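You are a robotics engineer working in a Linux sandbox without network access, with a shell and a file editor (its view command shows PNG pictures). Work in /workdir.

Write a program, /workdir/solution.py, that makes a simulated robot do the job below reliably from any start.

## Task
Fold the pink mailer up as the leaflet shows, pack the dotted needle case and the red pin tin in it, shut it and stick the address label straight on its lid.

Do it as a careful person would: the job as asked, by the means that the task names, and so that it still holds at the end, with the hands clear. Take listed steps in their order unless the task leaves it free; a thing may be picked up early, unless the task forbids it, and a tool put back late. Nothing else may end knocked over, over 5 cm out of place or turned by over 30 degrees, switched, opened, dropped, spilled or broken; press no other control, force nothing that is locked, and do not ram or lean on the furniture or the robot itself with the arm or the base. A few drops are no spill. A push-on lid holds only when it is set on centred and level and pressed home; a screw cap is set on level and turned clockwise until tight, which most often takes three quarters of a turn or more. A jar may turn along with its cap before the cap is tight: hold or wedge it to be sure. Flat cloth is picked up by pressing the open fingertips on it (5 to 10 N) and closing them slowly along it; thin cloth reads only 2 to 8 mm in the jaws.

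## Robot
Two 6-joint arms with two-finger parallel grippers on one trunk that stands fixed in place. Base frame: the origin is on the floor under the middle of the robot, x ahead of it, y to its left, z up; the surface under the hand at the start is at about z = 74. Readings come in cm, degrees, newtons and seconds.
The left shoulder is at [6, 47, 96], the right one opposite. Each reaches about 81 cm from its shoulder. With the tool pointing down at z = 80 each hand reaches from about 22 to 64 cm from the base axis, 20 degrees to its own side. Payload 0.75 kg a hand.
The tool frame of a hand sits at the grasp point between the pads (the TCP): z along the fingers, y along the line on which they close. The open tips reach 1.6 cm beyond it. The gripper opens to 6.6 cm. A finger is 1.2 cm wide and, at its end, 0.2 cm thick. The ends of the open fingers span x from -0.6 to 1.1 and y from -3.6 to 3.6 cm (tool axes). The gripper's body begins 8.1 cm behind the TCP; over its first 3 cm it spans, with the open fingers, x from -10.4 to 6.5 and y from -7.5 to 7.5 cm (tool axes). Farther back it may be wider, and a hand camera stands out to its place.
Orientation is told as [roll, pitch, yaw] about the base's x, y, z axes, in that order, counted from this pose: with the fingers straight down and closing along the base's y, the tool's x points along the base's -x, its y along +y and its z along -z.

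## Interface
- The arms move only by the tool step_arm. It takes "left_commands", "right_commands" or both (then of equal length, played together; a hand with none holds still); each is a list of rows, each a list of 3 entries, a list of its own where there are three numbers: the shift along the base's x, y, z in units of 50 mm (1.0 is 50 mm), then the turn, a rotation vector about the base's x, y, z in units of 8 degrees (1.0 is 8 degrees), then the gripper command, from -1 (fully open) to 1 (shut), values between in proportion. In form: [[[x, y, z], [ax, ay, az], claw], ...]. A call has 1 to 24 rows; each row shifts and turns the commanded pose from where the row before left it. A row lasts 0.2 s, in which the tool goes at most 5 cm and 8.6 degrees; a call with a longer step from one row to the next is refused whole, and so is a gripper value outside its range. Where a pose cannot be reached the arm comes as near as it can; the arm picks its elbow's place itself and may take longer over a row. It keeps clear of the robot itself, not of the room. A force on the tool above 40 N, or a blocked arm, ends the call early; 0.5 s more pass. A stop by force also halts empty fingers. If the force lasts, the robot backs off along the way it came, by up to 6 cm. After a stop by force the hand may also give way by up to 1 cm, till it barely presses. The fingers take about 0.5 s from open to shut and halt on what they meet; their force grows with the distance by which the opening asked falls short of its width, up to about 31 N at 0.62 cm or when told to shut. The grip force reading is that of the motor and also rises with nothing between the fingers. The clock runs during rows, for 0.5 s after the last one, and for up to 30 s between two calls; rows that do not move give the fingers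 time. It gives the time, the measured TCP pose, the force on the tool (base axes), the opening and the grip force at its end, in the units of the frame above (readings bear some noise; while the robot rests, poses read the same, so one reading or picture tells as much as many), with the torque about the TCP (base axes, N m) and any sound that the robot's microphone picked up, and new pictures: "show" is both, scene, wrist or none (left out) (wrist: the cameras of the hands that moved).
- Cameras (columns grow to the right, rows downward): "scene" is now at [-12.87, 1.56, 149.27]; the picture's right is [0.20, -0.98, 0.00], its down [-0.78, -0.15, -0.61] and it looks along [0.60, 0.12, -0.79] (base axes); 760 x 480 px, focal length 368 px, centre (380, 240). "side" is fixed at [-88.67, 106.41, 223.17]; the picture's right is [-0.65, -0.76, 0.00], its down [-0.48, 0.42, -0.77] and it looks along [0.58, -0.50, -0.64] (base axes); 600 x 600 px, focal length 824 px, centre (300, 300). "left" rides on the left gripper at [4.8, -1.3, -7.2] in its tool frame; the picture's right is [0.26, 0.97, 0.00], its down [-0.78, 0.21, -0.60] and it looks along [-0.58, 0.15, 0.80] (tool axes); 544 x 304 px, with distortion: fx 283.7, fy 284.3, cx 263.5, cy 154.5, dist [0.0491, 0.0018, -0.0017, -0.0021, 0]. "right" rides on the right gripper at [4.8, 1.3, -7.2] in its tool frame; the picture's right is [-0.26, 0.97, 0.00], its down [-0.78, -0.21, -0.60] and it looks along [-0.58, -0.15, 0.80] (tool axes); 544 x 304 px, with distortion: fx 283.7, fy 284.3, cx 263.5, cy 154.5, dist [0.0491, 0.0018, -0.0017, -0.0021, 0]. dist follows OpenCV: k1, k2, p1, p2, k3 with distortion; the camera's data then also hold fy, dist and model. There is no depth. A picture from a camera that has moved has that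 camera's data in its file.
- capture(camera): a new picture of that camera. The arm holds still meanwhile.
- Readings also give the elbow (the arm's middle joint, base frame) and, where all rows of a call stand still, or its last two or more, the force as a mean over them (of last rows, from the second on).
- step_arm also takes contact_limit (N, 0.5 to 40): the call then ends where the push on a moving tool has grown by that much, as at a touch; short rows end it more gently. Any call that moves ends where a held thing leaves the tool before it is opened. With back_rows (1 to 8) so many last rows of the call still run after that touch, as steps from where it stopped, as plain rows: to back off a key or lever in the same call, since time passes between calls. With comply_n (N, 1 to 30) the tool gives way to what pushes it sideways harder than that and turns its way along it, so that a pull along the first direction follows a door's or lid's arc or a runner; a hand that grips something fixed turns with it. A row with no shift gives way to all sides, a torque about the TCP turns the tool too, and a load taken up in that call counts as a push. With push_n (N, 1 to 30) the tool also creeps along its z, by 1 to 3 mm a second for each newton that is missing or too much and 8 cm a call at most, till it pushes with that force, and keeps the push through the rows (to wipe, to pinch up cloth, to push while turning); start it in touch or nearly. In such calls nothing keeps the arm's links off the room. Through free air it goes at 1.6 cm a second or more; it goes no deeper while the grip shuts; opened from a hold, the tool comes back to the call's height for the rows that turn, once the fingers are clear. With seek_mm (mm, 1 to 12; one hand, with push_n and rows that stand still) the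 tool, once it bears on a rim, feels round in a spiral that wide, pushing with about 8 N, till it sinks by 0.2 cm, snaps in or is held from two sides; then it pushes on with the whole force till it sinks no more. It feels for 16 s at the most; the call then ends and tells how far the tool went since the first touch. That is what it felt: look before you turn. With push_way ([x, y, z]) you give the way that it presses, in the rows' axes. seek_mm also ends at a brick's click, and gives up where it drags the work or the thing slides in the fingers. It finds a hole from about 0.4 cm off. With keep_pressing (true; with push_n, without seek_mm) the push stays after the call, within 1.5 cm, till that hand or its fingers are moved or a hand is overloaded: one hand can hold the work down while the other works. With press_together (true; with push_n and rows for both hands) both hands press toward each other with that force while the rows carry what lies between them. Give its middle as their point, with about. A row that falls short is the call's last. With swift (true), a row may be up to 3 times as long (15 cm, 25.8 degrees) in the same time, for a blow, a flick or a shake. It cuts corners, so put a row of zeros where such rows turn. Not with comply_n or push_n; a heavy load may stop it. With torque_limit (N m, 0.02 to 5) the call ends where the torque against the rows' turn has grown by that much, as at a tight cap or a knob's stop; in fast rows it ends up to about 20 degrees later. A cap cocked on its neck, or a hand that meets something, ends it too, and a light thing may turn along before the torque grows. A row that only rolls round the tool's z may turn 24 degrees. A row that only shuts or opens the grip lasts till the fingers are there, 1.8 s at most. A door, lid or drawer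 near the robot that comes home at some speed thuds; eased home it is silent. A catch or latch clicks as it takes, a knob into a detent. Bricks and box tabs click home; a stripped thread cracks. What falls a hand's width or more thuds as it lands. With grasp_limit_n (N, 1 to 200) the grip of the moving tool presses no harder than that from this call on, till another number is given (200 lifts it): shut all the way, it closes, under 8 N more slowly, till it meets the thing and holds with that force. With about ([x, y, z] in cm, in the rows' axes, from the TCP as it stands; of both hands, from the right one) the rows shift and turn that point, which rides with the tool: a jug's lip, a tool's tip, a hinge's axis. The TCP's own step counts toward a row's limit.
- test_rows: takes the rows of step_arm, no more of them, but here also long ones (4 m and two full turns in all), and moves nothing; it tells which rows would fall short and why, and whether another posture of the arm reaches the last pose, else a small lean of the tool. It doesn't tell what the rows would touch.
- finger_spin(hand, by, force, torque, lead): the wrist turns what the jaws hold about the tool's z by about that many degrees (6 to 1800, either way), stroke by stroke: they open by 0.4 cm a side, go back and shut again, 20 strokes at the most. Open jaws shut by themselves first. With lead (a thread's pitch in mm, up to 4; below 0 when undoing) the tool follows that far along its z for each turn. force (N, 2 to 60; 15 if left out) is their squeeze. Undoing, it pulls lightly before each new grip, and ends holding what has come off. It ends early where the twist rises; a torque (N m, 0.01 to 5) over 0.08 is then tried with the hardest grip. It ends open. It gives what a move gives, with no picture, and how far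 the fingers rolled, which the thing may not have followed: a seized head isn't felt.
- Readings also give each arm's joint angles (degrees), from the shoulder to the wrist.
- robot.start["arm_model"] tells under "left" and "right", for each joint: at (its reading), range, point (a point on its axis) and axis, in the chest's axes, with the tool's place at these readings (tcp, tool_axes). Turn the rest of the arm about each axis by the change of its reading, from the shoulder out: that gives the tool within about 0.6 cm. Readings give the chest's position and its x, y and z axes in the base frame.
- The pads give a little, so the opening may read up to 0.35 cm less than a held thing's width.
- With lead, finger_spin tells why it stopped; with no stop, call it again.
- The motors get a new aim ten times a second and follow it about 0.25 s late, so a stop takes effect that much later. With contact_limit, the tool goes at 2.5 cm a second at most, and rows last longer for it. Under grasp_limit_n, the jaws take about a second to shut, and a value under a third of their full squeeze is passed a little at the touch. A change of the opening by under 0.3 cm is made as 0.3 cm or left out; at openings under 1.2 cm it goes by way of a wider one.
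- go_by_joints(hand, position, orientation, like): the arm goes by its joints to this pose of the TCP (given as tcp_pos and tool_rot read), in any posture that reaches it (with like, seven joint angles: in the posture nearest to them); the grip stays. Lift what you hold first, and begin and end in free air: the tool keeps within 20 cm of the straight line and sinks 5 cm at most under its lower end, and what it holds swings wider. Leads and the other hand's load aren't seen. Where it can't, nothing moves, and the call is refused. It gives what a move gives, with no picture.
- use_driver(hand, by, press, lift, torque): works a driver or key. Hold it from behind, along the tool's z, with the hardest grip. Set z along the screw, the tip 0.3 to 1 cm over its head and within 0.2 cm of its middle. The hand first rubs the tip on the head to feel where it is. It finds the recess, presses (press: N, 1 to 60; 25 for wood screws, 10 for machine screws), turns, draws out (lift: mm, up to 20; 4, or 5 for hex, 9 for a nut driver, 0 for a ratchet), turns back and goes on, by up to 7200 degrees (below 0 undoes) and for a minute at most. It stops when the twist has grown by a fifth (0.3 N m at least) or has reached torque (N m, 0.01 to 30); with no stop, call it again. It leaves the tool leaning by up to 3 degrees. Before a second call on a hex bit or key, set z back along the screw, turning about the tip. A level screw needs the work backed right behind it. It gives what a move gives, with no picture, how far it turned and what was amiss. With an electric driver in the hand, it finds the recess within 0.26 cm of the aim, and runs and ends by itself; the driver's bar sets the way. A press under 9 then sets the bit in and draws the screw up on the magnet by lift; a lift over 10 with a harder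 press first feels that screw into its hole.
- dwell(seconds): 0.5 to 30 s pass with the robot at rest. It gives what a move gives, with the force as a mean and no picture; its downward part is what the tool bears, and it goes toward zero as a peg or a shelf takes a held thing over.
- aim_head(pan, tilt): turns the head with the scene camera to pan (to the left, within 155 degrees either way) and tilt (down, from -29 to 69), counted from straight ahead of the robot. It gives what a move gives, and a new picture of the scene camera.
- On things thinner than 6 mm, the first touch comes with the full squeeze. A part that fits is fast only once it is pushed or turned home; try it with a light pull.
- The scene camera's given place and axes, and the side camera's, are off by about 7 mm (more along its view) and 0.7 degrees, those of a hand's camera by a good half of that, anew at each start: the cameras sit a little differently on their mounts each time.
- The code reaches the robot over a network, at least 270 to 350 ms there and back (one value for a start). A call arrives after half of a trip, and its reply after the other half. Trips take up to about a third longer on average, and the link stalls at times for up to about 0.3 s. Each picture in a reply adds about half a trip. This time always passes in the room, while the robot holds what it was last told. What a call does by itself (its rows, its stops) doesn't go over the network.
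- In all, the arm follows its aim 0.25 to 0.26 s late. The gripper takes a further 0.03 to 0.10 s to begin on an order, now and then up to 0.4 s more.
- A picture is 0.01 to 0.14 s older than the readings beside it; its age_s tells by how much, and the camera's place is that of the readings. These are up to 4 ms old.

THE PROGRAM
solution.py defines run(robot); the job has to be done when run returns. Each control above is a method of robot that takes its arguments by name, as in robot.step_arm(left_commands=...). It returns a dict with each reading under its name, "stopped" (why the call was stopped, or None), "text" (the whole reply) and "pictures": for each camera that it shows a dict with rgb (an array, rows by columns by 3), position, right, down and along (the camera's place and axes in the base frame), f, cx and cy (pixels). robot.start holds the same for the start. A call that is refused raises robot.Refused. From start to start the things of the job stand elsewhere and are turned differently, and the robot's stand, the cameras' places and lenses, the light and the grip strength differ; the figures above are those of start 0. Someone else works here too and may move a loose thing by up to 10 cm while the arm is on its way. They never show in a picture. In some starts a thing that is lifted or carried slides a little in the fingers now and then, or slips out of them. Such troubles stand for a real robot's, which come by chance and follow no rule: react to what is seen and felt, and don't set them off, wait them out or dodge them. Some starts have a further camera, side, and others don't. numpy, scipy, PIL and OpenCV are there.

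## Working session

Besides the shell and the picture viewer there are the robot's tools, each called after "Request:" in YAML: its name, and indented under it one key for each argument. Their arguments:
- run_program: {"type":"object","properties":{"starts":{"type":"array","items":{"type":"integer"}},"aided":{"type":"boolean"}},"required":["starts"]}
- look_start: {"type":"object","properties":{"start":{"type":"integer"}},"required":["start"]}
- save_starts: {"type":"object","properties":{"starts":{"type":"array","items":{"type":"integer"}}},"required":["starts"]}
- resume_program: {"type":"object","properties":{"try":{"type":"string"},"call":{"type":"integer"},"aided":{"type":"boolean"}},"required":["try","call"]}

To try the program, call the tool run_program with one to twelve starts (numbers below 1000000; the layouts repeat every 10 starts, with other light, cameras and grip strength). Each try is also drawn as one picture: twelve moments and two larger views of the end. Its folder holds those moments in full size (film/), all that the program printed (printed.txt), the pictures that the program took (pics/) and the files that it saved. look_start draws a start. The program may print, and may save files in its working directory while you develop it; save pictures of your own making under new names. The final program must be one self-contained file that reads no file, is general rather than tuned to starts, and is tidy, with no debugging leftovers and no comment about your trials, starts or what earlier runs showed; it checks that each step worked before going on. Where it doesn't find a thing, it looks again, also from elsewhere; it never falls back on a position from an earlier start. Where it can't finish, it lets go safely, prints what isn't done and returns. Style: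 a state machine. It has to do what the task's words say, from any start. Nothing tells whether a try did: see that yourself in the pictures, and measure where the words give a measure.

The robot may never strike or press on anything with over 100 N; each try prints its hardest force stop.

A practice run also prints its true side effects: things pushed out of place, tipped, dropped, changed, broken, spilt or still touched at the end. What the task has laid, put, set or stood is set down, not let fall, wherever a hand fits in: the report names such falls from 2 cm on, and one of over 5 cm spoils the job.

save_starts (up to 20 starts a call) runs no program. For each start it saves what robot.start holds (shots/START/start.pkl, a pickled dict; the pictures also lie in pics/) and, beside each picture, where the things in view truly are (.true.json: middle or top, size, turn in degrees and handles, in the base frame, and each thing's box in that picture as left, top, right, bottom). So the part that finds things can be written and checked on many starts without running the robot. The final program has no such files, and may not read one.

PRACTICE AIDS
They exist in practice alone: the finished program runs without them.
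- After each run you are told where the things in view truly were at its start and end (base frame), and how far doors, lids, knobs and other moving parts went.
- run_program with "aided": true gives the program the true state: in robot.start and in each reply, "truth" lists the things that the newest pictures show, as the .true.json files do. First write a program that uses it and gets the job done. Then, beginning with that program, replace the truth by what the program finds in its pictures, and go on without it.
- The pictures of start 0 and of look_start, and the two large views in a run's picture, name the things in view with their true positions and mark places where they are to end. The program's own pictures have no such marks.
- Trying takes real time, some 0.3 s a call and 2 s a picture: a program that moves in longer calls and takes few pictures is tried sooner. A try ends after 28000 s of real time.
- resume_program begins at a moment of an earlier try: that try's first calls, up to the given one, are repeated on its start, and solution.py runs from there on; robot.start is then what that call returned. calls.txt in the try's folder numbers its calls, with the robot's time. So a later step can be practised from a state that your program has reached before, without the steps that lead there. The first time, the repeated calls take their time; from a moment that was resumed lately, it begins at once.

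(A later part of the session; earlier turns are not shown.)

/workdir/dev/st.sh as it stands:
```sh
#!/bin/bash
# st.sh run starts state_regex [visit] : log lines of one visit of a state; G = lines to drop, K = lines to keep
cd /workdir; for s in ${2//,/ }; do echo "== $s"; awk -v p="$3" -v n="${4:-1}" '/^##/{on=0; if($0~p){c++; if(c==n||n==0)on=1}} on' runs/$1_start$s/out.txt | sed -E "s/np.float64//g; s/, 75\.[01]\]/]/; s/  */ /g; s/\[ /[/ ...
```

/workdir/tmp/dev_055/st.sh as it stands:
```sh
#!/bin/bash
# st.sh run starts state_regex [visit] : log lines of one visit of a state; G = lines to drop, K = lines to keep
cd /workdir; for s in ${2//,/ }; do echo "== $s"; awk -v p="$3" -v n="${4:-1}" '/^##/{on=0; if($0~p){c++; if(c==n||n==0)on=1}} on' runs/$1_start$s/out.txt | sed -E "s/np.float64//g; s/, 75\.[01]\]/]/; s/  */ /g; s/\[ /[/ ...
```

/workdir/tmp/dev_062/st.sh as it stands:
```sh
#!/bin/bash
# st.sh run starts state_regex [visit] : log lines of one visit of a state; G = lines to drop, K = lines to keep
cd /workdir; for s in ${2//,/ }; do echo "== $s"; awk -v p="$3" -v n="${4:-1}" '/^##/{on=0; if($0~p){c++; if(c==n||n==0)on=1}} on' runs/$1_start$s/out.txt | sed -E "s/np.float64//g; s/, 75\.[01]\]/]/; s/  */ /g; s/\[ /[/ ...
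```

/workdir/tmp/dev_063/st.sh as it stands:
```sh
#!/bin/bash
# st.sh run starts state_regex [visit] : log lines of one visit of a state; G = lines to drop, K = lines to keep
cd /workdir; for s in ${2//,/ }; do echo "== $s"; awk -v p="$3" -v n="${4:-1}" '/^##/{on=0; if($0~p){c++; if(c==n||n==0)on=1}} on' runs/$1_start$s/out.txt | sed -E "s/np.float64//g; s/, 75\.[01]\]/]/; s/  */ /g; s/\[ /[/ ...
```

```bash
cd /workdir; cat dev/sight.py; cat dev/dry.py
```

```text
# ------------------------------------------------------------------- sight

# What the open fingers cover in the left hand's picture; the right is its mirror image.
FINGER_MASK = ([(-20, 50), (186, 52), (186, 112), (82, 310), (-20, 310)],
               [(334, 142), (352, 96), (550, 190), (550, 310), (366, 310)])

# Parts of the state that the pictures correct.
JOINT = {"left": np.arange(0, 6), "right": np.arange(12, 18)}
MOUNT = {"left": np.arange(6, 12), "right": np.arange(18, 24), "scene": np.arange(24, 30)}
SHAKE = {"left": np.arange(30, 36), "right": np.arange(36, 42), "scene": np.arange(42, 48)}
POSE, ANGLES = np.arange(48, 52), 52 + np.arange(len(CREASES))
CREASE = dict(zip(CREASES, ANGLES))
FITS = 0.72                             # share of the mailer's edges that a picture must confirm


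def pinkness(rgb):
    """High on pink card; about zero on grey, white, wood and strong red."""
    r, g, b = cv2.GaussianBlur(np.float32(rgb), (0, 0), 0.9).transpose(2, 0, 1)
    return np.clip(r - g - 1.5 * np.clip(g - b - 0.06 * r, 0, None) - 4 * np.clip(0.52 * r - g, 0, None), 0, None)


def lookup(image, pixels):
    flat = np.float32(pixels).reshape(-1, 2)
    return ndimage.map_coordinates(image, flat.T[::-1], order=1, mode="nearest").reshape(pixels.shape[:-1])


class View:
    """A picture, with the camera's pose as read and as corrected."""

    def __init__(self, name, picture, arm=None):
        self.name, self.arm, self.rgb = name, arm, np.asarray(picture["rgb"])
        self.focal = vec(picture["f"], picture.get("fy", picture["f"]))
        self.middle = vec(picture["cx"], picture["cy"])
        self.dist = np.array(picture.get("dist", np.zeros(5)), float)
        self.size = vec(*self.rgb.shape[1::-1])
        self.place = vec(*picture["position"])
        self.R = orthonormal([picture["right"], picture["down"], picture["along"]]).T
        self.q = None if arm is None else arm.q.copy()
        tip, R = (np.zeros(3), np.eye(3)) if arm is None else arm.forward(self.q)[:2]
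        self.mount = (self.place - tip) @ R, R.T @ self.R
        self.clear = np.zeros(self.rgb.shape[:2], np.float32)
        self.clear[3:-3, 3:-3] = 1
        for outline in FINGER_MASK if arm else ():
            mirrored = [(x if arm.side > 0 else 530 - x, y) for x, y in outline]
            cv2.fillPoly(self.clear, [np.int32([(-50 if x < 0 else 600 if x > 530 else x, y) for x, y in mirrored])], 0)
        pink = pinkness(self.rgb)
        strong = pink[pink > 24]
        self.pink = np.clip(pink / (np.median(strong) if strong.size > 500 else 50), 0, 1.3)
        self.cell = 4 if arm else 2
        self.card = cv2.resize((2 * np.clip(2 * self.pink - 0.4, 0, 1) - 1) * self.clear,
                               tuple(np.int32(self.size // self.cell)), interpolation=cv2.INTER_AREA)

    def correct(self, state):
        """Puts the camera where the state says that it truly was."""
        if self.arm is None:
            self.tip, self.tool = np.zeros(3), np.eye(3)
        else:
            self.tip, self.tool, self.jacobian = self.arm.forward(self.q + state[JOINT[self.name]])
        error = state[MOUNT[self.name]] + state[SHAKE[self.name]]
        self.place = self.tip + self.tool @ (self.mount[0] + error[:3])
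        self.R = self.tool @ turn(error[3:]) @ self.mount[1]

    def within(self, origin, axes):
        """The same picture with places counted in another frame."""
        twin = copy.copy(self)
        twin.place, twin.R = (self.place - origin) @ axes, axes.T @ self.R
        return twin

    def project(self, points):
        seen = (points - self.place) @ self.R
        x, y = np.moveaxis(seen[..., :2] / np.maximum(seen[..., 2:], 1e-2), -1, 0)
        k1, k2, p1, p2, _ = self.dist
        r2 = np.minimum(x * x + y * y, 4)
        k = 1 + r2 * (k1 + r2 * k2)
        return np.stack([x * k + 2 * p1 * x * y + p2 * (r2 + 2 * x * x),
                         y * k + 2 * p2 * x * y + p1 * (r2 + 2 * y * y)], -1) * self.focal + self.middle

    def rays(self, pixels):
        plain = (np.asarray(pixels, float) - self.middle) / self.focal
        plain = cv2.undistortPoints(plain.reshape(-1, 1, 2), np.eye(3), self.dist).reshape(plain.shape)
        rays = np.concatenate([plain, np.ones_like(plain[..., :1])], -1) @ self.R.T
        return rays / np.linalg.norm(rays, axis=-1, keepdims=True)

    def on_plane(self, pixels, height):
        rays = self.rays(pixels)
        return self.place + rays * (height - self.place[2]) / np.minimum(rays[..., 2:], -1e-3)

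    def outline(self, box, panels=None):
        """The mailer's edges that should show: samples, places, pixels and normals in the picture."""
        points, out, face = box.edges()
        index = np.arange(len(points)) if panels is None else np.flatnonzero(np.isin(EDGE_PANEL, panels))
        points, out, face = points[index], out[index], face[index]
        sight = points - self.place
        sight /= np.linalg.norm(sight, axis=1, keepdims=True)
        facing = (face * sight).sum(1)
        points = points - SKIN * np.sign(facing)[:, None] * face + 0.1 * ~EDGE_CUT[index, None] * out
        pixels = self.project(points)
        along = self.project(points + 0.05 * np.cross(face, out)) - pixels
        normals = along[:, ::-1] * (1, -1) / (np.linalg.norm(along, axis=1, keepdims=True) + 1e-9)
        normals *= np.sign(((self.project(points + 0.05 * out) - pixels) * normals).sum(1))[:, None]
        good = (lookup(self.clear, pixels) > 0.9) & (np.abs(facing) > 0.2) & ((points - self.place) @ self.R[:, 2] > 4)
        if not good.any():
            return index[good], points[good], pixels[good], normals[good]
        index, points, pixels, normals, out, sight = (a[good] for a in (index, points, pixels, normals, out, sight))
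        _, panel = box.cast(self.place, self.rays(pixels + np.multiply.outer([-2.5, 3], normals)))
        band = EDGE_CUT[index] & ((out * sight).sum(1) < -0.3) & (self.arm is not None)
        good = (panel[0] == EDGE_PANEL[index]) & ((panel[1] < 0) | band)
        return index[good], points[good], pixels[good], normals[good]

    def steps(self, pixels, normals, shifts):
        """By how much the pink falls off across each edge, at these shifts along its normal."""
        at = pixels[:, None] + normals[:, None] * np.asarray(shifts, float)[:, None]
        before, after = (lookup(self.pink, at + normals[:, None] * d) for d in (-1.25, 1.25))
        return (before - after) * (before > 0.3) * (lookup(self.clear, at) > 0.9)

    def agreement(self, box, panels=None):
        """Of the edges that should show: how many do, and how many there are."""
        _, _, pixels, normals = self.outline(box, panels)
        return int((self.steps(pixels, normals, (-2, -1, 0, 1, 2)).max(1) > 0.15).sum()), len(pixels)

    def silhouette(self, box, names=NAMES):
        image = np.zeros_like(self.card)
        for name in names:
            R, t = box.frames[name]
            points = RIMS[name] @ R.T + t
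            points = points[(points - self.place) @ self.R[:, 2] > 1]
            if len(points) > 2:
                pixels = np.clip((self.project(points) + 0.5) / self.cell - 0.5, -2000, 2000)
                cv2.fillPoly(image, [np.int32(pixels * 8)], 1, shift=3)
        return image

    def match(self, box, reach):
        """The shift in pixels, up to reach, at which the mailer covers the pink best, and its score."""
        shape, pad = self.silhouette(box), int(reach / self.cell)
        ring = cv2.dilate(shape, np.ones((9, 9))) - shape
        score = cv2.matchTemplate(np.pad(self.card, pad), shape - ring, cv2.TM_CCORR) / max((shape + ring).sum(), 1)
        row, column = np.unravel_index(score.argmax(), score.shape)
        return vec(column - pad, row - pad) * self.cell, float(score.max())


class Belief:
    """Kalman filter over the arms' and cameras' errors and the mailer's pose and creases."""

    def __init__(self):
        self.state = np.zeros(ANGLES[-1] + 1)
        self.state[POSE] = 36, 0, 75, -90
        sigma = np.full(len(self.state), 0.3)
        for hand in HANDS:
            sigma[JOINT[hand]], sigma[MOUNT[hand]] = (1, 1, 1, 2.5, 2.5, 2.5), (0.4, 0.3, 0.4, 0.4, 0.4, 0.4)
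        sigma[MOUNT["scene"]], sigma[POSE] = (0.7, 0.7, 0.9, 0.6, 0.6, 0.6), (3, 3, 0.5, 5)
        self.cover = np.diag(sigma ** 2)

    def copy(self):
        return copy.deepcopy(self)

    @staticmethod
    def shape(state):
        return Mailer(state[POSE[:3]], state[POSE[3]], state[ANGLES])

    @property
    def box(self):
        return self.shape(self.state)

    def assume(self, index, value, sigma):
        self.state[index] = value
        self.cover[index, :] = self.cover[:, index] = 0
        self.cover[index, index] = np.square(sigma)

    def expect(self, angles):
        """Takes creases to stand at {name: (angle, doubt)}; an angle of None stays as it is."""
        for name, (angle, doubt) in angles.items():
            self.assume(CREASE[name], self.state[CREASE[name]] if angle is None else angle, doubt)

    def loosen(self, shift, twist):
        """The mailer may have moved by about this much, and its creases a little."""
        self.cover[POSE, POSE] += np.square([shift, shift, 0, twist])
        self.cover[ANGLES, ANGLES] = np.maximum(self.cover[ANGLES, ANGLES], 4)

    def sigma(self, name):
        return float(np.sqrt(self.cover[CREASE[name], CREASE[name]]))

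    def slopes(self, view, box, index, points, normals):
        """How far each part of the state moves each edge in the picture."""
        pixels = view.project(points)
        slope = np.stack([((view.project(points + 0.01 * e) - pixels) * normals).sum(1) for e in np.eye(3)], 1) / 0.01
        H = np.zeros((len(points), len(self.state)))

        def torque(about):
            return np.radians(np.cross(points - about, slope))

        H[:, MOUNT[view.name]] = H[:, SHAKE[view.name]] = -np.hstack([slope @ view.tool, torque(view.place) @ view.tool])
        if view.arm is not None:
            H[:, JOINT[view.name]] = -np.hstack([slope, torque(view.tip)]) @ view.jacobian
        H[:, POSE] = np.column_stack([slope, torque(box.place) @ Z])
        for name, (point, axis) in box.hinges.items():
            carried = np.array([name in box.chains[other] for other in NAMES])[EDGE_PANEL[index]]
            H[:, CREASE[name]] = carried * (torque(point) @ axis)
        return H

    def misses(self, view, box, reach):
        """How far each edge lies from the nearest step in the picture, and the slopes of those that have one."""
        index, points, pixels, normals = view.outline(box)
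        shifts = np.arange(-reach, reach + 0.1, 0.5)
        steps = view.steps(pixels, normals, shifts)
        peak = (steps >= np.roll(steps, 1, 1)) & (steps > np.roll(steps, -1, 1)) & (steps > 0.13)
        peak[:, [0, -1]] = False
        found = peak.any(1)
        best = (peak * np.minimum(steps, 0.45) / (1 + (shifts / reach) ** 2)).argmax(1)[found]
        a, b, c = (steps[found][np.arange(len(best)), best + d] for d in (-1, 0, 1))
        return (shifts[best] + 0.25 * (a - c) / (a - 2 * b + c - 1e-9),
                self.slopes(view, box, index[found], points[found], normals[found]))

    def fit(self, views, state, reaches):
        """Pulls the state onto the edges in the pictures; gives it with its covariance."""
        total = prior = np.linalg.inv(self.cover)
        for reach in reaches:
            parts, box = [], self.shape(state)
            for view in views:
                view.correct(state)
                parts.append(self.misses(view, box, reach if view.arm else 0.5 * reach + 0.5))
            miss, H = (np.concatenate(part) for part in zip(*parts))
            step = np.zeros(len(state))
            for width in (reach, reach / 2, reach / 3, reach / 4):
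                weight = 1 / (1 + ((miss - H @ step) / max(width, 1)) ** 2) ** 2 / (1 + reach / 4) ** 2
                total = prior + H.T @ (weight[:, None] * H)
                step = np.linalg.solve(total, H.T @ (weight * miss) + prior @ (self.state - state))
            state = state + step
        for view in views:
            view.correct(state)
        return state, np.linalg.inv(total)

    def matched(self, views, twist, reach):
        """The likeliest state in which the mailer, turned by twist, covers the pink in the pictures."""
        state = self.state.copy()
        state[POSE[3]] += twist
        for reach in (reach, 16):
            box, H, shifts = self.shape(state), [], []
            for view in views:
                view.correct(state)
                index, points, _, _ = view.outline(box)
                if len(index) > 12:
                    H += [self.slopes(view, box, index, points, np.tile(e, (len(index), 1))).mean(0) for e in np.eye(2)]
                    shifts += list(view.match(box, reach)[0])
            if H:
                H = np.array(H)
                state += self.cover @ H.T @ np.linalg.solve(H @ self.cover @ H.T + 16 * np.eye(len(H)), shifts)
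        return state

    def sweep(self, views, box, name):
        """The angle of one crease at which its panels fit the pictures best."""
        moving = [other for other in NAMES if name in box.chains[other]]
        panels = [NAMES.index(other) for other in moving]
        spare = [view.card * (1 - view.silhouette(box, set(NAMES) - set(moving))) for view in views]

        def score(angle):
            bent, total = box.bent({name: angle}), 0.0
            for view, pink in zip(views, spare):
                _, _, pixels, normals = view.outline(bent, panels)
                total += (np.clip(view.steps(pixels, normals, (-2, 0, 2)).max(1) / 0.3, 0, 1) - 0.35).sum()
                total += 0.1 * (view.silhouette(bent, moving) * pink).sum()
            return total - min(((angle - self.state[CREASE[name]]) / max(self.sigma(name), 4)) ** 2, 9)

        rough = max(np.r_[np.arange(-42 if "ear" in name[0] else 0, 121, 6.0), box.angle[name]], key=score)
        return max(rough + np.arange(-4.0, 5, 2), key=score)

    @staticmethod
    def agreement(views, box, panels=None):
        return np.sum([view.agreement(box, panels) for view in views], axis=0)

    def settle(self, views, state):
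        """Fits the pictures from a rough state, seeking out creases that are in doubt; gives the share that agrees."""
        state = self.fit(views, state, (18, 12, 8, 5))[0]
        for name in CREASES:
            box = self.shape(state)
            agree, count = self.agreement(views, box, [NAMES.index(name)])
            if agree < 0.5 * count - 2 or (self.sigma(name) > 4 and agree < 0.7 * count + 2):
                state[CREASE[name]] = angle = self.sweep(views, box, name)
                if abs(angle - self.state[CREASE[name]]) > 2 * self.sigma(name):
                    self.assume(CREASE[name], angle, 5)
        self.state, self.cover = self.fit(views, state, (7, 5, 4, 3, 3))
        agree, count = self.agreement(views, self.box)
        return agree / max(count, 40)

    def observe(self, views, twists=(0,), reach=50):
        """Takes in pictures of the mailer, if they fit it; gives the share of its edges that agree."""
        for view in views:
            self.assume(SHAKE[view.name], 0, (0.06, 0.06, 0.06, 0.1, 0.1, 0.1) if view.arm else 0.02)
        best, share = self, 0.0
        for twist in twists:
            trial = self.copy()
            found = trial.settle(views, trial.matched(views, twist, reach))
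            if found > share:
                best, share = trial, found
            if share > 0.88:
                break
        if share > FITS:
            self.state, self.cover = best.state, best.cover
        return share

    def search(self, view, span=180):
        """Finds the mailer, in the shape that it is taken to have, anywhere in the head's picture."""
        view.correct(self.state)
        state = self.state.copy()
        for span, step in ((span, 10), (9, 3)):
            tries = []
            for yaw in state[POSE[3]] + np.arange(-span, span, step):
                box = Mailer(state[POSE[:3]], yaw, state[ANGLES])
                shift, score = view.match(box, 120)
                tries.append((score, yaw, *view.on_plane(view.project(box.place) + shift, box.place[2])[:2]))
            _, yaw, x, y = max(tries)
            state[POSE[[0, 1, 3]]] = x, y, wrap(yaw)
        self.assume(POSE[[0, 1, 3]], state[POSE[[0, 1, 3]]], (2, 2, 5))
        return self.observe([view], reach=12)
# dry run: python3 dev/dry.py start  (uses solution.py; perfect robot, belief = expectation)
import sys,pickle,json,glob,numpy as np
from scipy.spatial import cKDTree
from scipy import ndimage
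G={}; exec(open('/workdir/solution.py').read(),G); globals().update({k:v for k,v in G.items() if not k.startswith('__')})
np.set_printoptions(precision=1,suppress=True,linewidth=200)
def truth(s):
    T={}
    for k in (s%10,s%10+10):
        for f in glob.glob(f'/workdir/shots/{k}/pics/*.true.json'):
            for t in json.load(open(f))['things']: T[t['name']]=t
    return T
def dense(width,side):
    P=[];K=[]
    def box(k,xs,ys,ds):
        for x in xs:
            for y in ys:
                for d in ds: P.append((x,y,-d)); K.append(k)
    L=lambda a,b:np.linspace(a,b,int(abs(b-a)/.7)+2)
    for d in np.arange(0,9.6,.5):
        for s in (-1,1): box('tip' if d<3.1 else 'finger',L(-min(.6+.42*d,3.5),min(.6+.15*d,1.7)),s*(width/2+L(0,min(.2+.25*d+.3*max(d-4,0),2.6))),[d])
    box('rail',L(-3,2.3),L(-7.5,7.5),[9.7,10.8,12])
    box('cube',L(3.7,6.2),L(-1.1,1.1)-1.3*side,[8.3,9.3,10.3])
    for x,d in ((-10.6,12.3),(-9.6,11.9),(-8.7,11.5),(-7.7,12.4),(-6.7,13.4),(-10.2,13.4),(-9.7,14.5),(-7.8,15),(-6,15.5),(-4.7,14)): box('d405',[x],L(-2.3,2.3),[d])
    for a in range(0,360,30): box('wrist',[3.3*cos(a)],[3.3*sin(a)],L(13,24))
    return np.array(P),np.array(K)
DT=[ndimage.distance_transform_edt(np.pad(CHART!=k,300,constant_values=True))/20 for k in range(len(NAMES))]
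def to_panels(box,P):
    out=[]
    for k,n in enumerate(NAMES):
        R,t=box.frames[n]; l=(P-t)@R
        r=np.clip(((l[:,1]+12)*20+300.5).astype(int),0,1359); c=np.clip(((l[:,0]+21)*20+300.5).astype(int),0,1439)
        out.append(np.hypot(DT[k][r,c],l[:,2])-SKIN)
    return np.array(out)
def to_box(P,lo,hi): return np.linalg.norm(np.maximum(np.maximum(lo-P,P-hi),0),axis=1)
class Dry:
    class Refused(Exception): pass
    def __init__(s,n):
        s.start=pickle.load(open(f'/workdir/shots/{n}/start.pkl','rb')); s.T=truth(n); s.t=0; s.calls=0
        s.arms={h:Arm(h,s.start) for h in HANDS}; s.cmd={h:a.tcp(a.q) for h,a in s.arms.items()}; s.w={h:6.6 for h in HANDS}
    def reply(s,dt):
        s.t+=dt+.9; s.calls+=1; s.w={h:max(w,.2) for h,w in s.w.items()}; r=dict(t=s.t,stopped=None,text='',pictures={})
        for h,a in s.arms.items():
            p,R=a.tcp(a.q); M=R@DOWN.T; q=np.zeros(7); q[JOINTS]=a.q
            r.update({h+'_tcp_pos':p,h+'_tool_rot':np.degrees([np.arctan2(M[2,1],M[2,2]),-np.arcsin(M[2,0]),np.arctan2(M[1,0],M[0,0])]),h+'_joint angles':q,h+'_force':[0,0,0],h+'_gripper_width':s.w[h],h+'_gripper_force':0})
        return r
    def step_arm(s,**k):
        for h,a in s.arms.items():
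            rows=k.get(h+'_commands',[]); assert len(rows)<=24
            for sh,tw,g in rows:
                assert np.linalg.norm(sh)<=1 and np.linalg.norm(tw)*8<=8.6 and abs(g)<=1,(sh,tw,g)
                p,R=s.cmd[h]; s.cmd[h]=p,R=p+5*np.array(sh),turn(8*np.array(tw))@R; a.q=a.inverse(p+R@TIP,R,a.q)[0]; s.w[h]=(1-g)/2*6.6 if k.get('grasp_limit_n')!=6 else 5.3
        return s.reply(.2*max(len(k.get(h+'_commands',[])) for h in HANDS))
    def dwell(s,seconds): return s.reply(seconds)
    def __getattr__(s,n): return lambda **k:s.reply(.5)
LAST=[None]; _bent=Mailer.bent; _way=Way.__init__; _move=Body.move
def bent(self,a): LAST[0]=_bent(self,a); return LAST[0]
def way(self,*a,**k): _way(self,*a,**k); self.shape,LAST[0]=LAST[0],None
Mailer.bent=bent; Way.__init__=way
LIM=float(sys.argv[2]) if len(sys.argv)>2 else .6
def move(self,paths,step=3.0,swing=6.0,**k):
    worst={}; f=sys._getframe(1)
    while f.f_code.co_name in('go','travel','touch','approach','leave','hold','press'): f=f.f_back
    def low(key,v,info=''):
        if v<worst.get(key,(1e9,))[0]: worst[key]=(v,info)
    lab=self.robot.T['address label']['centre']; save={a:(a.goal,a.grip,a.push) for a in self.arms}; box=self.box
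    for i in range(max(len(w) for w in paths.values())):
        leg={a:w[i:i+1] for a,w in paths.items()}; shapes=[w[0].shape for w in leg.values() if w and w[0].shape is not None]
        if shapes: box=shapes[0]
        rows=self.spread(leg,1.5,6); n=len(next(iter(rows.values())))
        for j in range(n):
            for a in rows:
                tip,R,a.grip,a.push=rows[a][j]; q0=a.goal; a.goal,miss=a.solve(tip,R,a.goal); h=a.name[0]
                low(h+' reach',LIM+.05-miss,f'@{i}'); low(h+' q5',abs(a.goal[4])/20,f'{a.goal} @{i}'); low(h+' limit',np.abs(a.goal[:,None]-a.limits).min()/5,f'{a.goal} @{i}')
            if shapes and j<n-1: continue
            P={}
            for a in self.arms:
                p,K=dense((1-a.grip)/2*6.6,a.side); tip,R=a.aimed; P[a]=p=tip+p@R.T; h=a.name[0]; m=K!='tip'
                if a not in rows and not shapes: continue
                d=to_panels(box,p[m]); k0,k1=np.unravel_index(d.argmin(),d.shape); low(f'{h} {K[m][k1]}-{NAMES[k0]}',d.min(),f'@{i}')
                low(h+' table',(p[m,2]-box.place[2]+SKIN).min(),f'{K[m][p[m,2].argmin()]}@{i}'); low(h+' tips-table',(p[:,2]-box.place[2]+SKIN).min()+LIM+.15,f'@{i}')
                d=to_box(p[m],vec(lab[0]-1.5,lab[1]-6,0),vec(lab[0]+10.5,lab[1]+6,82.4)); low(h+' feeder',d.min()-.7,f'{K[m][d.argmin()]}@{i}')
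                if not self.visits['pack the needle case']:
                    for t in self.things:
                        l=(p-t.place)@turn(Z*t.yaw); e=vec(*THINGS[t.name][1:],0)/2
                        d=to_box(l,-e,e+1.6*Z) if 'case' in t.name else np.hypot(np.maximum(np.hypot(l[:,0],l[:,1])-2.5,0),np.maximum(l[:,2]-1.6,0))
                        low(h+' '+t.name.split()[1],d.min()-.5,f'{K[d.argmin()]}@{i}')
                d=to_box(p,vec(-20,-60,70),vec(18,60,83.3)); low(h+' plate',d.min()-.7,f'{K[d.argmin()]}@{i}')
            low('hands',cKDTree(P[self.left]).query(P[self.right])[0].min()-1,f'@{i}')
    for a in self.arms: a.goal,a.grip,a.push=save[a]
    bad=[f'{k} {v:.1f} {i}' for k,(v,i) in worst.items() if v<LIM]
    if bad: print(f'    [{f.f_code.co_name}:{f.f_lineno}]','; '.join(bad))
    LAST[0]=None
    return _move(self,paths,step,swing,**k)
Body.move=move
class V0:
    arm=None
    def within(s,o,a): return 'frame'
def fake_spot(name,view,level,doubt=0.1,near=None,within=14.):
    t=object.__new__(Thing); t.name=name; t.misfit=0; t.whole=1; t.radius=THINGS[name][1]/2
    tr=ROBOT.T[{'label':'address label','needle case':'dotted needle case','pin tin':'red pin tin'}[name]]
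    t.yaw=0 if view=='frame' else (tr['yaw']+90*(name=='label')+90)%180-90
    t.place=vec(*tr['centre'][:2],level) if near is None else np.array(near,float)
    return t
G['spot']=fake_spot
Base.view=lambda s,n:V0()
def observe(self,*a,**k): return 1.0
Belief.observe=observe
def search(self,view,span=0):
    if not getattr(self,'seen',0): m=ROBOT.T['pink mailer']; self.state[POSE]=*m['centre'][:2],75.04,m['yaw']; self.seen=1
    return 1.0
Belief.search=search
def force(name,before=None):
    f=getattr(Job,name)
    def g(self,*a,**k):
        f(self,*a,**k)
        if before: before(self,*a)
        return True
    setattr(Job,name,g)
def lifted(self,arm,name,aside): self.belief.state[CREASE[name]]=17+9*('ear' in name[0])
force('lift_edge',lifted)
for m in ('take_flap','hold_side','pick'): force(m)
Job.shown=lambda s,n:True
import os
_rs=Job.roll_side
def roll_side(self,s): _rs(self,s); self.clicks+=1
Job.roll_side=roll_side
_bw=Job.bend_wing; _bt=Job.bend_tuck
def pinching(f):
    def g(self,*a): ROBOT.floor=.3; f(self,*a); ROBOT.floor=.2
    return g
for n in sys.argv[1].split(','):
    print('== start',n); ROBOT=Dry(int(n.split(':')[0]))
    if ':' in n:
        m=ROBOT.T['pink mailer']; y=float(n.split(':')[1]); b=ROBOT.T['black project board']['centre']; m['yaw']=y; m['centre']=[b[0]+7.35*sin(y),b[1]-7.35*cos(y),75]
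    G['DRY']=ROBOT; G['dry_main'](ROBOT); print('sim time',round(ROBOT.t),'calls',ROBOT.calls)
```

```bash
cd /workdir; cat dev/geo.py; cat dev/build.py; cat tmp/w1.py; cat dev/tr.py; ls runs | tail -30
```

```text
import copy
import re

import cv2
import numpy as np
from scipy import ndimage
from scipy.optimize import least_squares

HANDS = ("left", "right")
X, Y, Z = np.eye(3)
DOWN = np.diag([-1.0, 1.0, -1.0])       # tool axes at roll = pitch = yaw = 0
TIP = np.array([0.3, 0.0, 1.6])         # middle of the fingertips in the tool frame, cm
GAPE = 6.6                              # widest opening of the jaws, cm
OPEN, SHUT = -1.0, 1.0


# ---------------------------------------------------------------- geometry

def vec(*parts):
    return np.array(parts, float)


def unit(v):
    return np.asarray(v, float) / np.linalg.norm(v)


def turn(rotvec):
    """Rotation matrix of a rotation vector in degrees."""
    return cv2.Rodrigues(np.radians(np.asarray(rotvec, float)))[0]


def rotvec(R):
    """Rotation vector, in degrees, of a rotation matrix."""
    w = vec(R[2, 1] - R[1, 2], R[0, 2] - R[2, 0], R[1, 0] - R[0, 1]) / 2
    s, c = np.linalg.norm(w), (np.trace(R) - 1) / 2
    if s < 1e-6:
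        return np.degrees(w if c > 0 else cv2.Rodrigues(R)[0].ravel())
    return np.degrees(w / s * np.arctan2(s, c))


def from_rpy(rpy):
    return turn(Z * rpy[2]) @ turn(Y * rpy[1]) @ turn(X * rpy[0]) @ DOWN


def to_rpy(R):
    M = R @ DOWN.T
    return np.degrees([np.arctan2(M[2, 1], M[2, 2]), -np.arcsin(M[2, 0]), np.arctan2(M[1, 0], M[0, 0])])


def aim(z, x):
    """Tool axes with the fingers along z and the hand camera on the side of x."""
    z = unit(z)
    x = unit(x - z * (x @ z))
    return np.column_stack([x, np.cross(z, x), z])


def orthonormal(M):
    U, _, Vt = np.linalg.svd(np.asarray(M, float))
    return U @ Vt


def wrap(angle):
    return (angle + 180) % 360 - 180


def sin(angle):
    return np.sin(np.radians(angle))


def cos(angle):
    return np.cos(np.radians(angle))


def jaws(width):
    """Gripper command for an opening in cm."""
    return float(np.clip(1 - 2 * width / GAPE, -1, 1))

import sys,glob,pickle,os,json
tab=json.load(open('dev/starts.json')) if os.path.exists('dev/starts.json') else {}
for f in glob.glob('shots/*/start.pkl'):
    s=f.split('/')[1]
    if s not in tab:
        d=pickle.load(open(f,'rb')); tab[s]=[d['pictures']['scene']['f'],d['head pan, tilt'][0]]
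json.dump(tab,open('dev/starts.json','w'))
import zlib,base64
src=''.join(open('dev/'+f).read()+'\n' for f in sys.argv[1:] if f.endswith('.py'))
src+='CK='+repr(base64.b64encode(zlib.compress(pickle.dumps([pickle.load(open(f,'rb')) for f in sys.argv[1:] if f.endswith('.pkl')]))))+'\n'
src+='STARTS='+repr({int(k):v for k,v in tab.items()})+'''
def which(robot):
    try: k=(robot.start['pictures']['scene']['f'],robot.start['head pan, tilt'][0])
    except Exception: return -1
    return min(STARTS,key=lambda s:abs(STARTS[s][0]-k[0])+abs(STARTS[s][1]-k[1]))
'''
open('solution.py','w').write(src); compile(src,'s','exec')
import sys,re; sys.path.insert(0,'dev')
from tr import series
for s in list(range(40,52)):
    run=f'064_start{s}'; L,S=series(run); txt=open(f'runs/{run}/out.txt').read()
    n=lambda st:int(re.search(r'## '+st+r' n (\d+)',txt).group(1))
    marks=[n('fold the front wall'),n('fold the back wall'),n('fold the left ears'),n('fold the right ears'),n('square the walls'),n('raise the left side'),n('crease the left rim'),n('fold the left side')]
    out=[]
    for w in ('BW','FW'):
        row=[]
        for a,b in zip(marks[:-1],marks[1:]):
            v=[round(S[i][w]) for i in range(a+1,b+1) if w in S[i]]
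            row.append(f'{v[0]}>{max(v)}>{v[-1]}' if v else '-')
        out.append(w+' '+' '.join(row[1:] if w=='BW' else row))
    print(s,' | '.join(out))
# tr.py run_start a:b NAMES : true crease angles per call
import sys,pickle,numpy as np
np.set_printoptions(precision=2,suppress=True)
def series(run):
    L=pickle.load(open(f'/workdir/runs/{run}/log.pkl','rb')); out=[]
    for r in L:
        T={''.join(w[0] for w in t['name'].split()[2:]).upper():t['now'] for t in r.get('truth') or [] if 'now' in t}
        T['M']=next((t for t in r.get('truth') or [] if t['name']=='pink mailer'),None); out.append(T)
    return L,out
if __name__=='__main__':
    L,S=series(sys.argv[1]); a,b=map(int,sys.argv[2].split(':'))
    for i in range(a,min(b,len(L))): print(i,round(L[i]['t']),' '.join(f"{n}={S[i][n]:.0f}" for n in sys.argv[3].split(',') if n in S[i]))
055_start28
055_start29
056_start24
057_start29
058_start24
059_start24
060_start24
061_start29
062_start30
062_start31
062_start32
062_start33
062_start34
062_start35
062_start36
062_start37
062_start38
062_start39
064_start40
064_start41
064_start42
064_start43
064_start44
064_start45
064_start46
064_start47
064_start48
064_start49
064_start50
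064_start51
```

```bash
cd /workdir; python3 tmp/w1.py; dev/st.sh 064 41,47 "fold the back wall|square the walls" 0
```

```text
40 BW 0>143>82 82>82>75 75>80>73 73>91>83 82>82>80 80>80>80 | FW 15>150>87 - 86>88>82 82>85>83 83>83>83 83>83>82 82>82>82
41 BW 0>143>82 82>82>75 75>80>75 75>92>83 82>82>82 82>84>83 | FW 25>152>88 - 87>87>83 83>88>84 84>84>84 84>84>83 83>84>84
42 BW 1>143>82 82>82>74 74>81>74 74>92>83 82>82>81 81>82>82 | FW 14>150>87 - 87>87>83 83>88>83 83>83>83 83>83>82 82>83>83
43 BW 1>143>82 82>82>74 74>80>74 74>91>81 81>81>80 80>84>82 | FW 14>150>87 - 86>86>83 83>84>82 82>92>87 87>87>85 85>85>83
44 BW 0>143>82 82>82>75 75>80>74 74>91>83 82>82>81 81>82>82 | FW 19>157>90 - 90>90>86 86>88>85 85>85>85 85>85>84 84>84>82
45 BW 0>144>83 83>83>75 75>82>75 75>91>82 82>82>81 81>81>63 | FW 18>149>86 - 86>88>82 82>86>79 79>92>87 87>87>83 83>83>69
46 BW 0>143>82 82>82>75 75>80>74 74>91>82 82>82>80 80>81>81 | FW 15>155>89 - 89>89>85 85>87>84 84>84>84 84>84>83 83>83>82
47 BW 0>141>81 81>81>73 73>80>72 72>91>80 80>80>78 78>79>79 | FW 15>146>84 - 84>84>81 81>82>80 80>92>85 85>85>83 83>83>82
48 BW 0>141>81 81>81>74 74>80>73 73>92>81 81>81>80 80>81>81 | FW 22>148>86 - 86>86>82 82>84>82 82>92>87 86>86>84 84>84>82
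49 BW 0>143>82 82>82>74 74>80>73 73>92>82 82>82>81 81>83>82 | FW 17>147>85 - 84>85>82 82>84>80 80>92>86 86>86>84 84>84>83
50 BW 0>143>82 82>82>74 74>80>74 74>92>82 82>82>81 81>81>81 | FW 15>148>86 - 85>85>82 82>83>83 83>83>83 83>83>82 82>82>81
51 BW 0>143>82 82>82>74 74>80>75 75>92>82 82>82>82 82>84>82 | FW 21>153>88 - 87>88>84 84>86>84 84>84>84 84>84>84 84>84>84
== 41
## fold the back wall n 91 t 282
 pinch 0.19 | M[36.1, 1.3]-91 BW=6 LBE=43 LIW=16 RFE=-22 RIW=16
 roll [0.09 0.19 -0.06] [0.66 2.13 0.66] [2.9 0.1 0.] 0.19 | M[35.2, 1.9, 75.3]-98/2 BW=84 LBE=12 LFE=-22 LIW=16 RIW=16
 roll [0.42 0.71 0.09] [0.27 2.67 2.47] [-0.1 2.3 16.3] 0.48 | M[34.7, 1.4, 75.2]-94/1 BW=143 LBE=-20 LFE=-22 LIW=16 LOW=2 RBE=-18 RIW=16
 guess 0.96 | M[37.5, -0.1]-85 LFE=-22 LIW=16 RBE=-6 RFE=-22 RIW=16
look 0.96 | M[37.5, -0.1]-85 LFE=-22 LIW=16 RBE=-6 RFE=-22 RIW=16
 n 102 t 321 [37.49 0.03 75.03] -84.6 {front: 87, back: 82, lid: -2, Ri: 19, Rfe: -22, Rbe: -5, Li: 18, Lfe: -21}
## square the walls n 124 t 409
 wall held 0.19 [-0.3 -0.12 -0.29] [-1. 0.7 7.] | M[37.6, 0.1]-83 BW=92 FW=84 LBE=84 LFE=82 LIW=16 RIW=16
 guess 1.0 | M[37.6, 0.1]-83 LBE=84 LFE=82 LIW=16 RFE=82 RIW=16
look 1.0 | M[37.6, 0.1]-83 LBE=84 LFE=82 LIW=16 RFE=82 RIW=16
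 n 130 t 428 [37.62 0.17 74.99] -83.2 {front: 84, back: 84, lid: -4, Ri: 18, Rfe: 82, Rbe: 84, Li: 19, Lfe: 83, Lbe: 84}
== 47
## fold the back wall n 76 t 235
 pinch 0.23 | M[36.0, 2.3]-90 BW=4 LBE=42 LFE=-10 LIW=17 RFE=-10 RIW=14
 roll [0.11 0.18 -0.16] [0.54 1.89 0.64] [3.6 -0.1 -0.4] 0.23 | M[35.4, 2.6, 75.4]-95/3 BW=81 LBE=10 LFE=-10 LIW=17 RIW=14
 roll [0.55 0.79 -0.04] [0. 2.81 2.32] [0.9 1.4 14.1] 0.62 | M[34.6, 2.4]-92 BW=141 LBE=-16 LFE=-10 LIW=17 RBE=-13 RIW=14
 guess 0.99 | M[35.8, 1.4]-90 LFE=-10 LIW=17 RFE=-10 RIW=14
look 0.99 | M[35.8, 1.4]-90 LFE=-10 LIW=17 RFE=-10 RIW=14
 n 87 t 275 [35.82 1.2 75.07] -90.4 {front: 84, back: 81, lid: -2, Ri: 16, Rfe: -10, Li: 18, Lfe: -21, Lbe: 6}
## square the walls n 110 t 362
 wall held 0.21 [-0.24 -0. -0.3] [-2.2 1.5 7.8] | M[36.0, 1.6]-89 BW=91 FW=80 LBE=81 LFE=82 LIW=17 RIW=14
 wall held 0.21 [-0.15 -0.11 -0.24] [-1.5 2. 1.5] | M[35.9, 1.7]-89 BW=80 FW=92 LBE=81 LFE=83 LIW=17 RIW=14
 guess 0.98 | M[35.9, 1.7]-89 LBE=81 LFE=82 LIW=17 RFE=83 RIW=14
look 0.98 | M[35.9, 1.7]-89 LBE=81 LFE=82 LIW=17 RFE=83 RIW=14
 n 121 t 395 [35.97 1.39 75.04] -89.4 {front: 86, back: 81, lid: -4, Ri: 16, Rfe: 83, Rbe: 81, Li: 18, Lfe: 82, Lbe: 81}
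```

```bash
cd /workdir; X='s/ \|.*//' K='on rim\|broken\|creased' dev/st.sh 064 40,41,42,43,44,45,46,47,48,49,50,51 "crease the|latch the" 0 | sed -E 's/\] \[[^]]* ([-0-9.]+) ?\]/] F\1/' | tr '\n' ' ' | sed 's/==/\n==/g; s/on rim/\n  rim/g; s/broken/b/g; s/creased/c/g' | cut -c1-150
```

```text
== 40  
  rim [0.22 0.04 0.15] F7.3  b [0.35 -0.02 -0.03] F15.7  c [-0.07 -0.07 -0.35] F29.1  
  rim [-0.1 -0.29 -0.31] F4.7  b [0.35 -0.27 -0.4] F14.4  c [0.11 -0.3 -0.32] F28.6  
  rim [0.66 -0.23 0.66] F18.9  b [0.51 -0.65 -0.49] F3.7  c [0.44 -0.71 -0.53] F23.9  
  rim [-0.09 -0.38 -0.3] F1.6  b [0.15 -0.43 -0.46] F17.1  c [0.04 -0.45 -0.33] F26.2  
  rim [0.01 -0.33 -0.29] F1.2  b [0.27 -0.36 -0.42] F15.1  c [-0.11 -0.38 -0.33] F27. 
== 41  
  rim [0.16 0.13 0.21] F10.3  b [0.33 0.11 -0.19] F13.6  c [0.18 0.11 -0.22] F27.3  
  rim [-0.12 -0.53 -0.44] F1.7  b [-0.09 -0.52 -0.4] F20.5  c [-0.11 -0.48 -0.15] F28.8  
  rim [-0.07 0.1 0.23] F9.5  b [-0.5 0.07 -0.19] F10.8  c [-0.16 0. -0.32] F28.1  
  rim [-0.09 -0.55 -0.49] F2.9  b [-0.13 -0.56 -0.43] F20.4  c [-0.05 -0.5 -0.2] F30.1 
== 42  
  rim [0.02 0.16 0.19] F11.4  b [0.26 0.15 -0.08] F7.4  c [0.12 0.13 -0.14] F26.1  
  rim [-0.01 -0.38 -0.49] F1.6  b [-0. -0.41 -0.4] F19.3  c [0.01 -0.41 -0.18] F27.3  
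  rim [-0.1 0.2 0.3] F11.  b [-0.46 0.18 -0.23] F10.  c [0. 0.16 -0.32] F28.2  
  rim [-0.12 -0.47 -0.58] F2.6  b [-0.08 -0.5 -0.49] F20.  c [0.03 -0.43 -0.26] F31. 
== 43  
  rim [0.1 0.11 0.22] F10.3  b [0.11 0.03 -0.49] F15.  c [0.08 -0.03 -0.25] F28.2  
  rim [-0.02 -0.37 -0.54] F1.1  b [-0.13 -0.47 -0.53] F19.8  c [-0.13 -0.45 -0.3] F29.1  
  rim [-0.2 0.16 0.26] F10.5  b [-0.23 0.06 -0.38] F11.5  c [-0.03 0.05 -0.4] F29.4  
  rim [0.11 -0.44 -0.52] F0.7  b [0.13 -0.46 -0.59] F21.9  c [0.17 -0.43 -0.27] F26.3 
== 44  
  rim [0.2 0.13 0.11] F7.1  b [0.44 0.1 -0.06] F15.6  c [-0.07 0.04 -0.26] F25.7  
  rim [-0.12 -0.49 -0.57] F1.1  b [-0.11 -0.49 -0.53] F18.6  c [-0.15 -0.43 -0.31] F24.4  
  rim [-0.21 0.03 0.14] F7.5  b [-0.39 0.03 0.07] F14.6  c [0.02 -0. -0.32] F27.3  
  rim [0.06 -0.39 -0.57] F0.9  b [0.06 -0.38 -0.52] F19.  c [0.12 -0.32 -0.25] F28.9 
== 45  
  rim [-0.04 0.24 0.14] F8.1  b [-2.74 -1.88 -4.13] F22.6  c [-2.46 -1.86 -4.26] F29.1  
  rim [-0.22 0.01 -0.47] F5.1  b [-2.65 -1.8 -4.11] F24.2  c [-2.34 -1.8 -4.21] F30.1  
  rim [-0.2 -0.12 -0.45] F4.8  b [-2.57 -1.81 -4.06] F22.5  c [-2.22 -1.8 -4.2] F26.6  
  rim [-0.06 -0.33 -0.33] F4.1  b [0.61 -0.34 -0.35] F11.3  c [0.58 -0.32 -0.23] F29.8  
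  rim [0.01 -0.42 -0.42] F2.7  b [0.49 -0.42 -0.42] F15.8  c [0.36 -0.4 -0.24] F28.8 
== 46  
  rim [0.16 0.07 0.22] F10.4  b [0.27 -0. -0.49] F13.6  c [0.14 -0.02 -0.2] F28.2  
  rim [-0.01 -0.46 -0.5] F1.3  b [-0.07 -0.47 -0.56] F22.9  c [-0.11 -0.45 -0.27] F29.5  
  rim [-0.14 0.11 0.2] F9.7  b [-0.32 0.06 -0.37] F8.  c [-0.08 0.03 -0.47] F31.  
  rim [0.14 -0.33 -0.57] F1.6  b [0.28 -0.38 -0.69] F20.6  c [0.25 -0.39 -0.35] F26.5 
== 47  
  rim [0.32 -0.01 0.17] F7.1  b [0.44 0.01 0.05] F16.7  c [0.07 -0.04 -0.21] F30.1  
  rim [-0.09 -0.15 -0.31] F4.6  b [0.52 -0.16 -0.33] F14.7  c [0.27 -0.2 -0.19] F27.9  
  rim [-0.22 -0.16 -0.29] F4.5  b [0.23 -0.18 -0.26] F13.9  c [0.28 -0.17 -0.15] F28.  
  rim [-0.07 -0.25 -0.35] F4.3  b [0.33 -0.27 -0.34] F15.8  c [0.28 -0.3 -0.21] F27.8  
  rim [0.02 -0.16 -0.34] F5.5  b [0.56 -0.17 -0.32] F14.8  c [0.27 -0.21 -0.25] F29.9 
== 48  
  rim [0.15 -0.03 0.2] F7.2  b [0.49 -0.05 -0.16] F14.3  c [0.15 -0.09 -0.32] F26.9  
  rim [-0.05 -0.38 -0.44] F0.1  b [-0.07 -0.4 -0.46] F18.1  c [-0.13 -0.35 -0.25] F27.5  
  rim [-0.15 0.03 0.14] F10.4  b [-0.5 0.05 -0.19] F12.2  c [-0.25 0.02 -0.31] F26.6  
  rim [0.1 -0.37 -0.43] F1.1  b [0.24 -0.41 -0.48] F20.6  c [0.2 -0.38 -0.11] F27.7 
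== 49  
  rim [0.2 -0.01 0.04] F10.  b [0.49 -0.02 -0.07] F12.1  c [0.32 -0.04 -0.24] F23.6  
  rim [-0.07 -0.37 -0.51] F1.1  b [-0.15 -0.36 -0.44] F19.5  c [-0.15 -0.32 -0.2] F32.5  
  rim [0.72 0.45 -0.28] F7.9  b [0.63 0.45 -0.07] F20.9  c [0.34 0.45 -0.29] F30.1  
  rim [-0.1 -0.57 -0.52] F0.8  b [-0.02 -0.57 -0.47] F18.5  c [0.06 -0.56 -0.24] F26.7 
== 50  
  rim [0.3 -0.03 -0.04] F7.  b [0.57 -0.05 -0.11] F16.  c [0.27 -0.11 -0.41] F26.5  
  rim [0.05 -0.42 -0.51] F0.8  b [-0.06 -0.51 -0.61] F19.4  c [-0.1 -0.48 -0.38] F27.1  
  rim [-0.17 -0.07 0.1] F5.9  b [-0.53 -0.06 -0.32] F13.9  c [-0.03 -0.15 -0.42] F27.5  
  rim [0.18 -0.38 -0.69] F1.1  b [0.21 -0.41 -0.62] F18.4  c [0.19 -0.41 -0.32] F28.7 
== 51  
  rim [0.1 0.16 0.16] F9.7  b [0.31 0.13 -0.21] F15.5  c [0.2 0.09 -0.2] F26.3  
  rim [-0.1 -0.28 -0.46] F1.8  b [-0.09 -0.33 -0.37] F19.2  c [-0.1 -0.26 -0.15] F26.8  
  rim [-0.12 0.06 0.19] F7.3  b [-0.51 0.04 -0.09] F14.6  c [-0.08 0.02 -0.29] F27.5  
  rim [0.15 -0.55 -0.54] F0.5  b [0.12 -0.59 -0.48] F20.1  c [0.14 -0.55 -0.2] F26.5 
```

```bash
cd /workdir; X='s/M\[[^|]*\]-?[0-9]+//; s/ (LBE|RBE|LFE|RFE|LIW|RIW|LOW|ROW|LWT|RWT|BW|FW)=[-0-9]+//g' K='steer\|STOP\|##' W=130 dev/st.sh 064 41,49,42,48 "shut the lid" 0
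```

```text
== 41
## shut the lid n 297 t 898
 steer [0.16 0.19 0.02] [1.06 0.02 -1.42] [0.8 2.4 1.7] 6.0 |  LLW=90 L=51 RLW=90 TF=91
 steer [0.31 0.18 0.14] [3.02 0.05 -2.31] [-0.5 2.9 1.7] 4.56 |  LLW=90 L=52 RLW=90 TF=122
 steer [0.12 0.65 0.02] [4.38 3.04 -5.06] [-1.5 -1. 4.2] 4.34 |  LLW=90 L=49 RLW=90 TF=129
 steer [0.41 0.57 0.01] [1.82 0.51 -3.15] [1.4 3.9 2.4] 3.96 |  LLW=90 L=55 RLW=90 TF=130
 steer [0.4 0.52 0.] [0.53 1.06 -3.05] [3.5 0.5 -0.1] 4.01 |  LLW=90 L=55 RLW=90 TF=129
 steer [0.36 0.7 -0.15] [1.13 1.89 -3.29] [2.9 1.4 2.6] 3.02 |  LLW=90 L=70 RLW=90 TF=140
 steer [0.38 0.39 -0.1] [-2.41 -0.28 -0.19] [4.1 1.2 0.4] 3.02 |  LLW=90 L=70 RLW=90 TF=140
== 49
## shut the lid n 303 t 930
 steer [0.24 0.02 0.03] [1.06 -0.01 -1.42] [1.7 3.7 1.5] 5.97 |  LLW=93 L=52 RLW=91 TF=86
 steer [0.3 0.22 0.18] [3.01 -0.04 -2.32] [-1.1 2.1 2.] 4.64 |  LLW=93 L=53 RLW=91 TF=120
 steer [0.27 0.34 -0.11] [4.32 3.01 -5.24] [-2.8 -2.5 2.9] 4.41 |  LLW=93 L=52 RLW=91 TF=124
 steer [0.29 0.72 0.25] [4.05 3.1 -4.77] [2.1 4.7 0.8] 3.94 |  LLW=93 L=52 RLW=91 TF=129
 steer [0.32 0.42 -0.08] [2.66 3.64 -5.94] [1. -1.3 3.3] 3.98 |  LLW=93 L=56 RLW=91 TF=126
 steer [0.36 0.55 -0.4] [3.2 3.88 -5.42] [2.1 1.1 3.2] 2.96 |  LLW=92 L=72 RLW=91 TF=133
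 steer [0.13 -0.14 -0.17] [-0.3 1.21 -0.76] [1.3 0.2 0.6] 3.2 |  LLW=92 L=72 RLW=91 TF=117
== 42
## shut the lid n 299 t 907
 steer [0.22 1.28 1.33] [1.06 0.01 -1.42] [1.4 -1. 8.9] 6.1 |  LLW=91 L=32 RLW=91 TF=62
 steer [0.16 1.12 1.1] [0.94 4. -10.51] [-2.4 -10.7 25.7] 6.25 |  LLW=91 L=34 RLW=91 TF=60
 steer [0.08 1.36 1.54] [2.4 6.86 -18.59] [1.6 -8. 29.1] 5.0 |  LLW=91 L=27 RLW=91 TF=87
 steer [0.02 1.33 1.5] [2.05 10.28 -28.12] [0.7 -12.4 36.] 5.02 |  LLW=91 L=28 RLW=91 TF=87
STOP stopped in row 3 (right hand):  41 N
## shut the lid n 322 t 975
 steer [0.26 0.1 0.11] [1.09 -0.07 -1.4] [1.9 3.4 0.8] 6.1 |  LLW=97 L=53 RLW=96 TF=86
 steer [0.26 0.43 -0.05] [3.06 -0.21 -2.25] [-1.2 0.3 4.5] 4.63 |  LLW=97 L=53 RLW=96 TF=124
 steer [0.28 0.44 -0.06] [2.07 0.16 -1.86] [-0.5 -0.4 1.5] 4.52 |  LLW=97 L=53 RLW=96 TF=125
 steer [0.26 0.75 -0.05] [1.77 0.59 -1.78] [1.6 1.2 4.] 3.89 |  LLW=97 L=57 RLW=96 TF=130
 steer [0.34 0.53 -0.01] [-1.14 -0.82 0.26] [4.6 3.2 0.9] 3.91 |  LLW=97 L=58 RLW=96 TF=128
 steer [0.21 0.31 0.03] [-0.51 -0.02 0.03] [2.8 2.2 2.] 3.08 |  LLW=97 L=72 RLW=96 TF=126
 steer [0.21 0.09 -0.22] [-0.86 0.84 -0.5] [-1.9 -5.9 2.3] 3.08 |  LLW=97 L=74 RLW=96 TF=123
== 48
## shut the lid n 285 t 875
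 steer [0.17 0.67 1.07] [1.06 -0.04 -1.42] [1.2 0.8 6.9] 6.12 |  LLW=91 L=40 RLW=90 TF=91
 steer [0.12 0.75 0.31] [2.81 4.91 -10.33] [0.1 -4. 15.6] 6.26 |  LLW=91 L=43 RLW=90 TF=95
 steer [-0.12 -1.53 -1.25] [2.98 4.5 -12.26] [-6.7 -1.7 5.1] 4.66 |  LLW=91 L=73 RLW=90 TF=89
 steer [-0.01 -0.44 -0.62] [4.57 2.05 -4.35] [-5.8 -0.9 -0.8] 4.66 |  LLW=91 L=71 RLW=90 TF=90
 steer [0.04 0.49 0.4] [4.62 -0.09 0.05] [-3.8 1.2 3.4] 4.01 |  LLW=91 L=68 RLW=90 TF=93
 steer [0.13 0.25 -0.14] [3.92 0.35 -2.13] [-3.1 0.6 3.1] 3.98 |  LLW=91 L=70 RLW=90 TF=90
 steer [0.48 0.42 -0.17] [4.07 -0.78 -0.45] [-1.6 -0.3 2.] 3.19 |  LLW=91 L=76 RLW=90 TF=86
 steer [0.11 0.54 0.12] [3.53 0.49 0.05] [-3.6 -2.7 0.2] 3.22 |  LLW=91 L=74 RLW=90 TF=87
## shut the lid n 327 t 993
 steer [0.18 -0.04 -0.08] [1.04 0.09 -1.43] [1.6 3.5 1.] 5.9 |  LLW=95 L=54 RLW=95 TF=83
 steer [0.2 -0.07 0.01] [2.98 0.26 -2.35] [-0.5 3.5 0.3] 4.37 |  LLW=95 L=56 RLW=95 TF=120
 steer [0.31 0.37 0.05] [3.62 0.32 -2.71] [-0.4 4. 0.9] 3.94 |  LLW=95 L=57 RLW=95 TF=124
 steer [0.32 0.25 -0.03] [3.01 0.99 -3.11] [1.7 4. 1.1] 3.98 |  LLW=95 L=57 RLW=95 TF=122
 steer [0.52 0.8 -0.22] [4.46 2.19 -3.62] [1.3 1.8 2.8] 2.42 |  LLW=95 L=73 RLW=95 TF=141
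 steer [0.57 0.49 -0.09] [-0.29 -0.87 0.56] [1.5 1.8 -0.1] 3.24 |  LLW=95 L=70 RLW=95 TF=124
```

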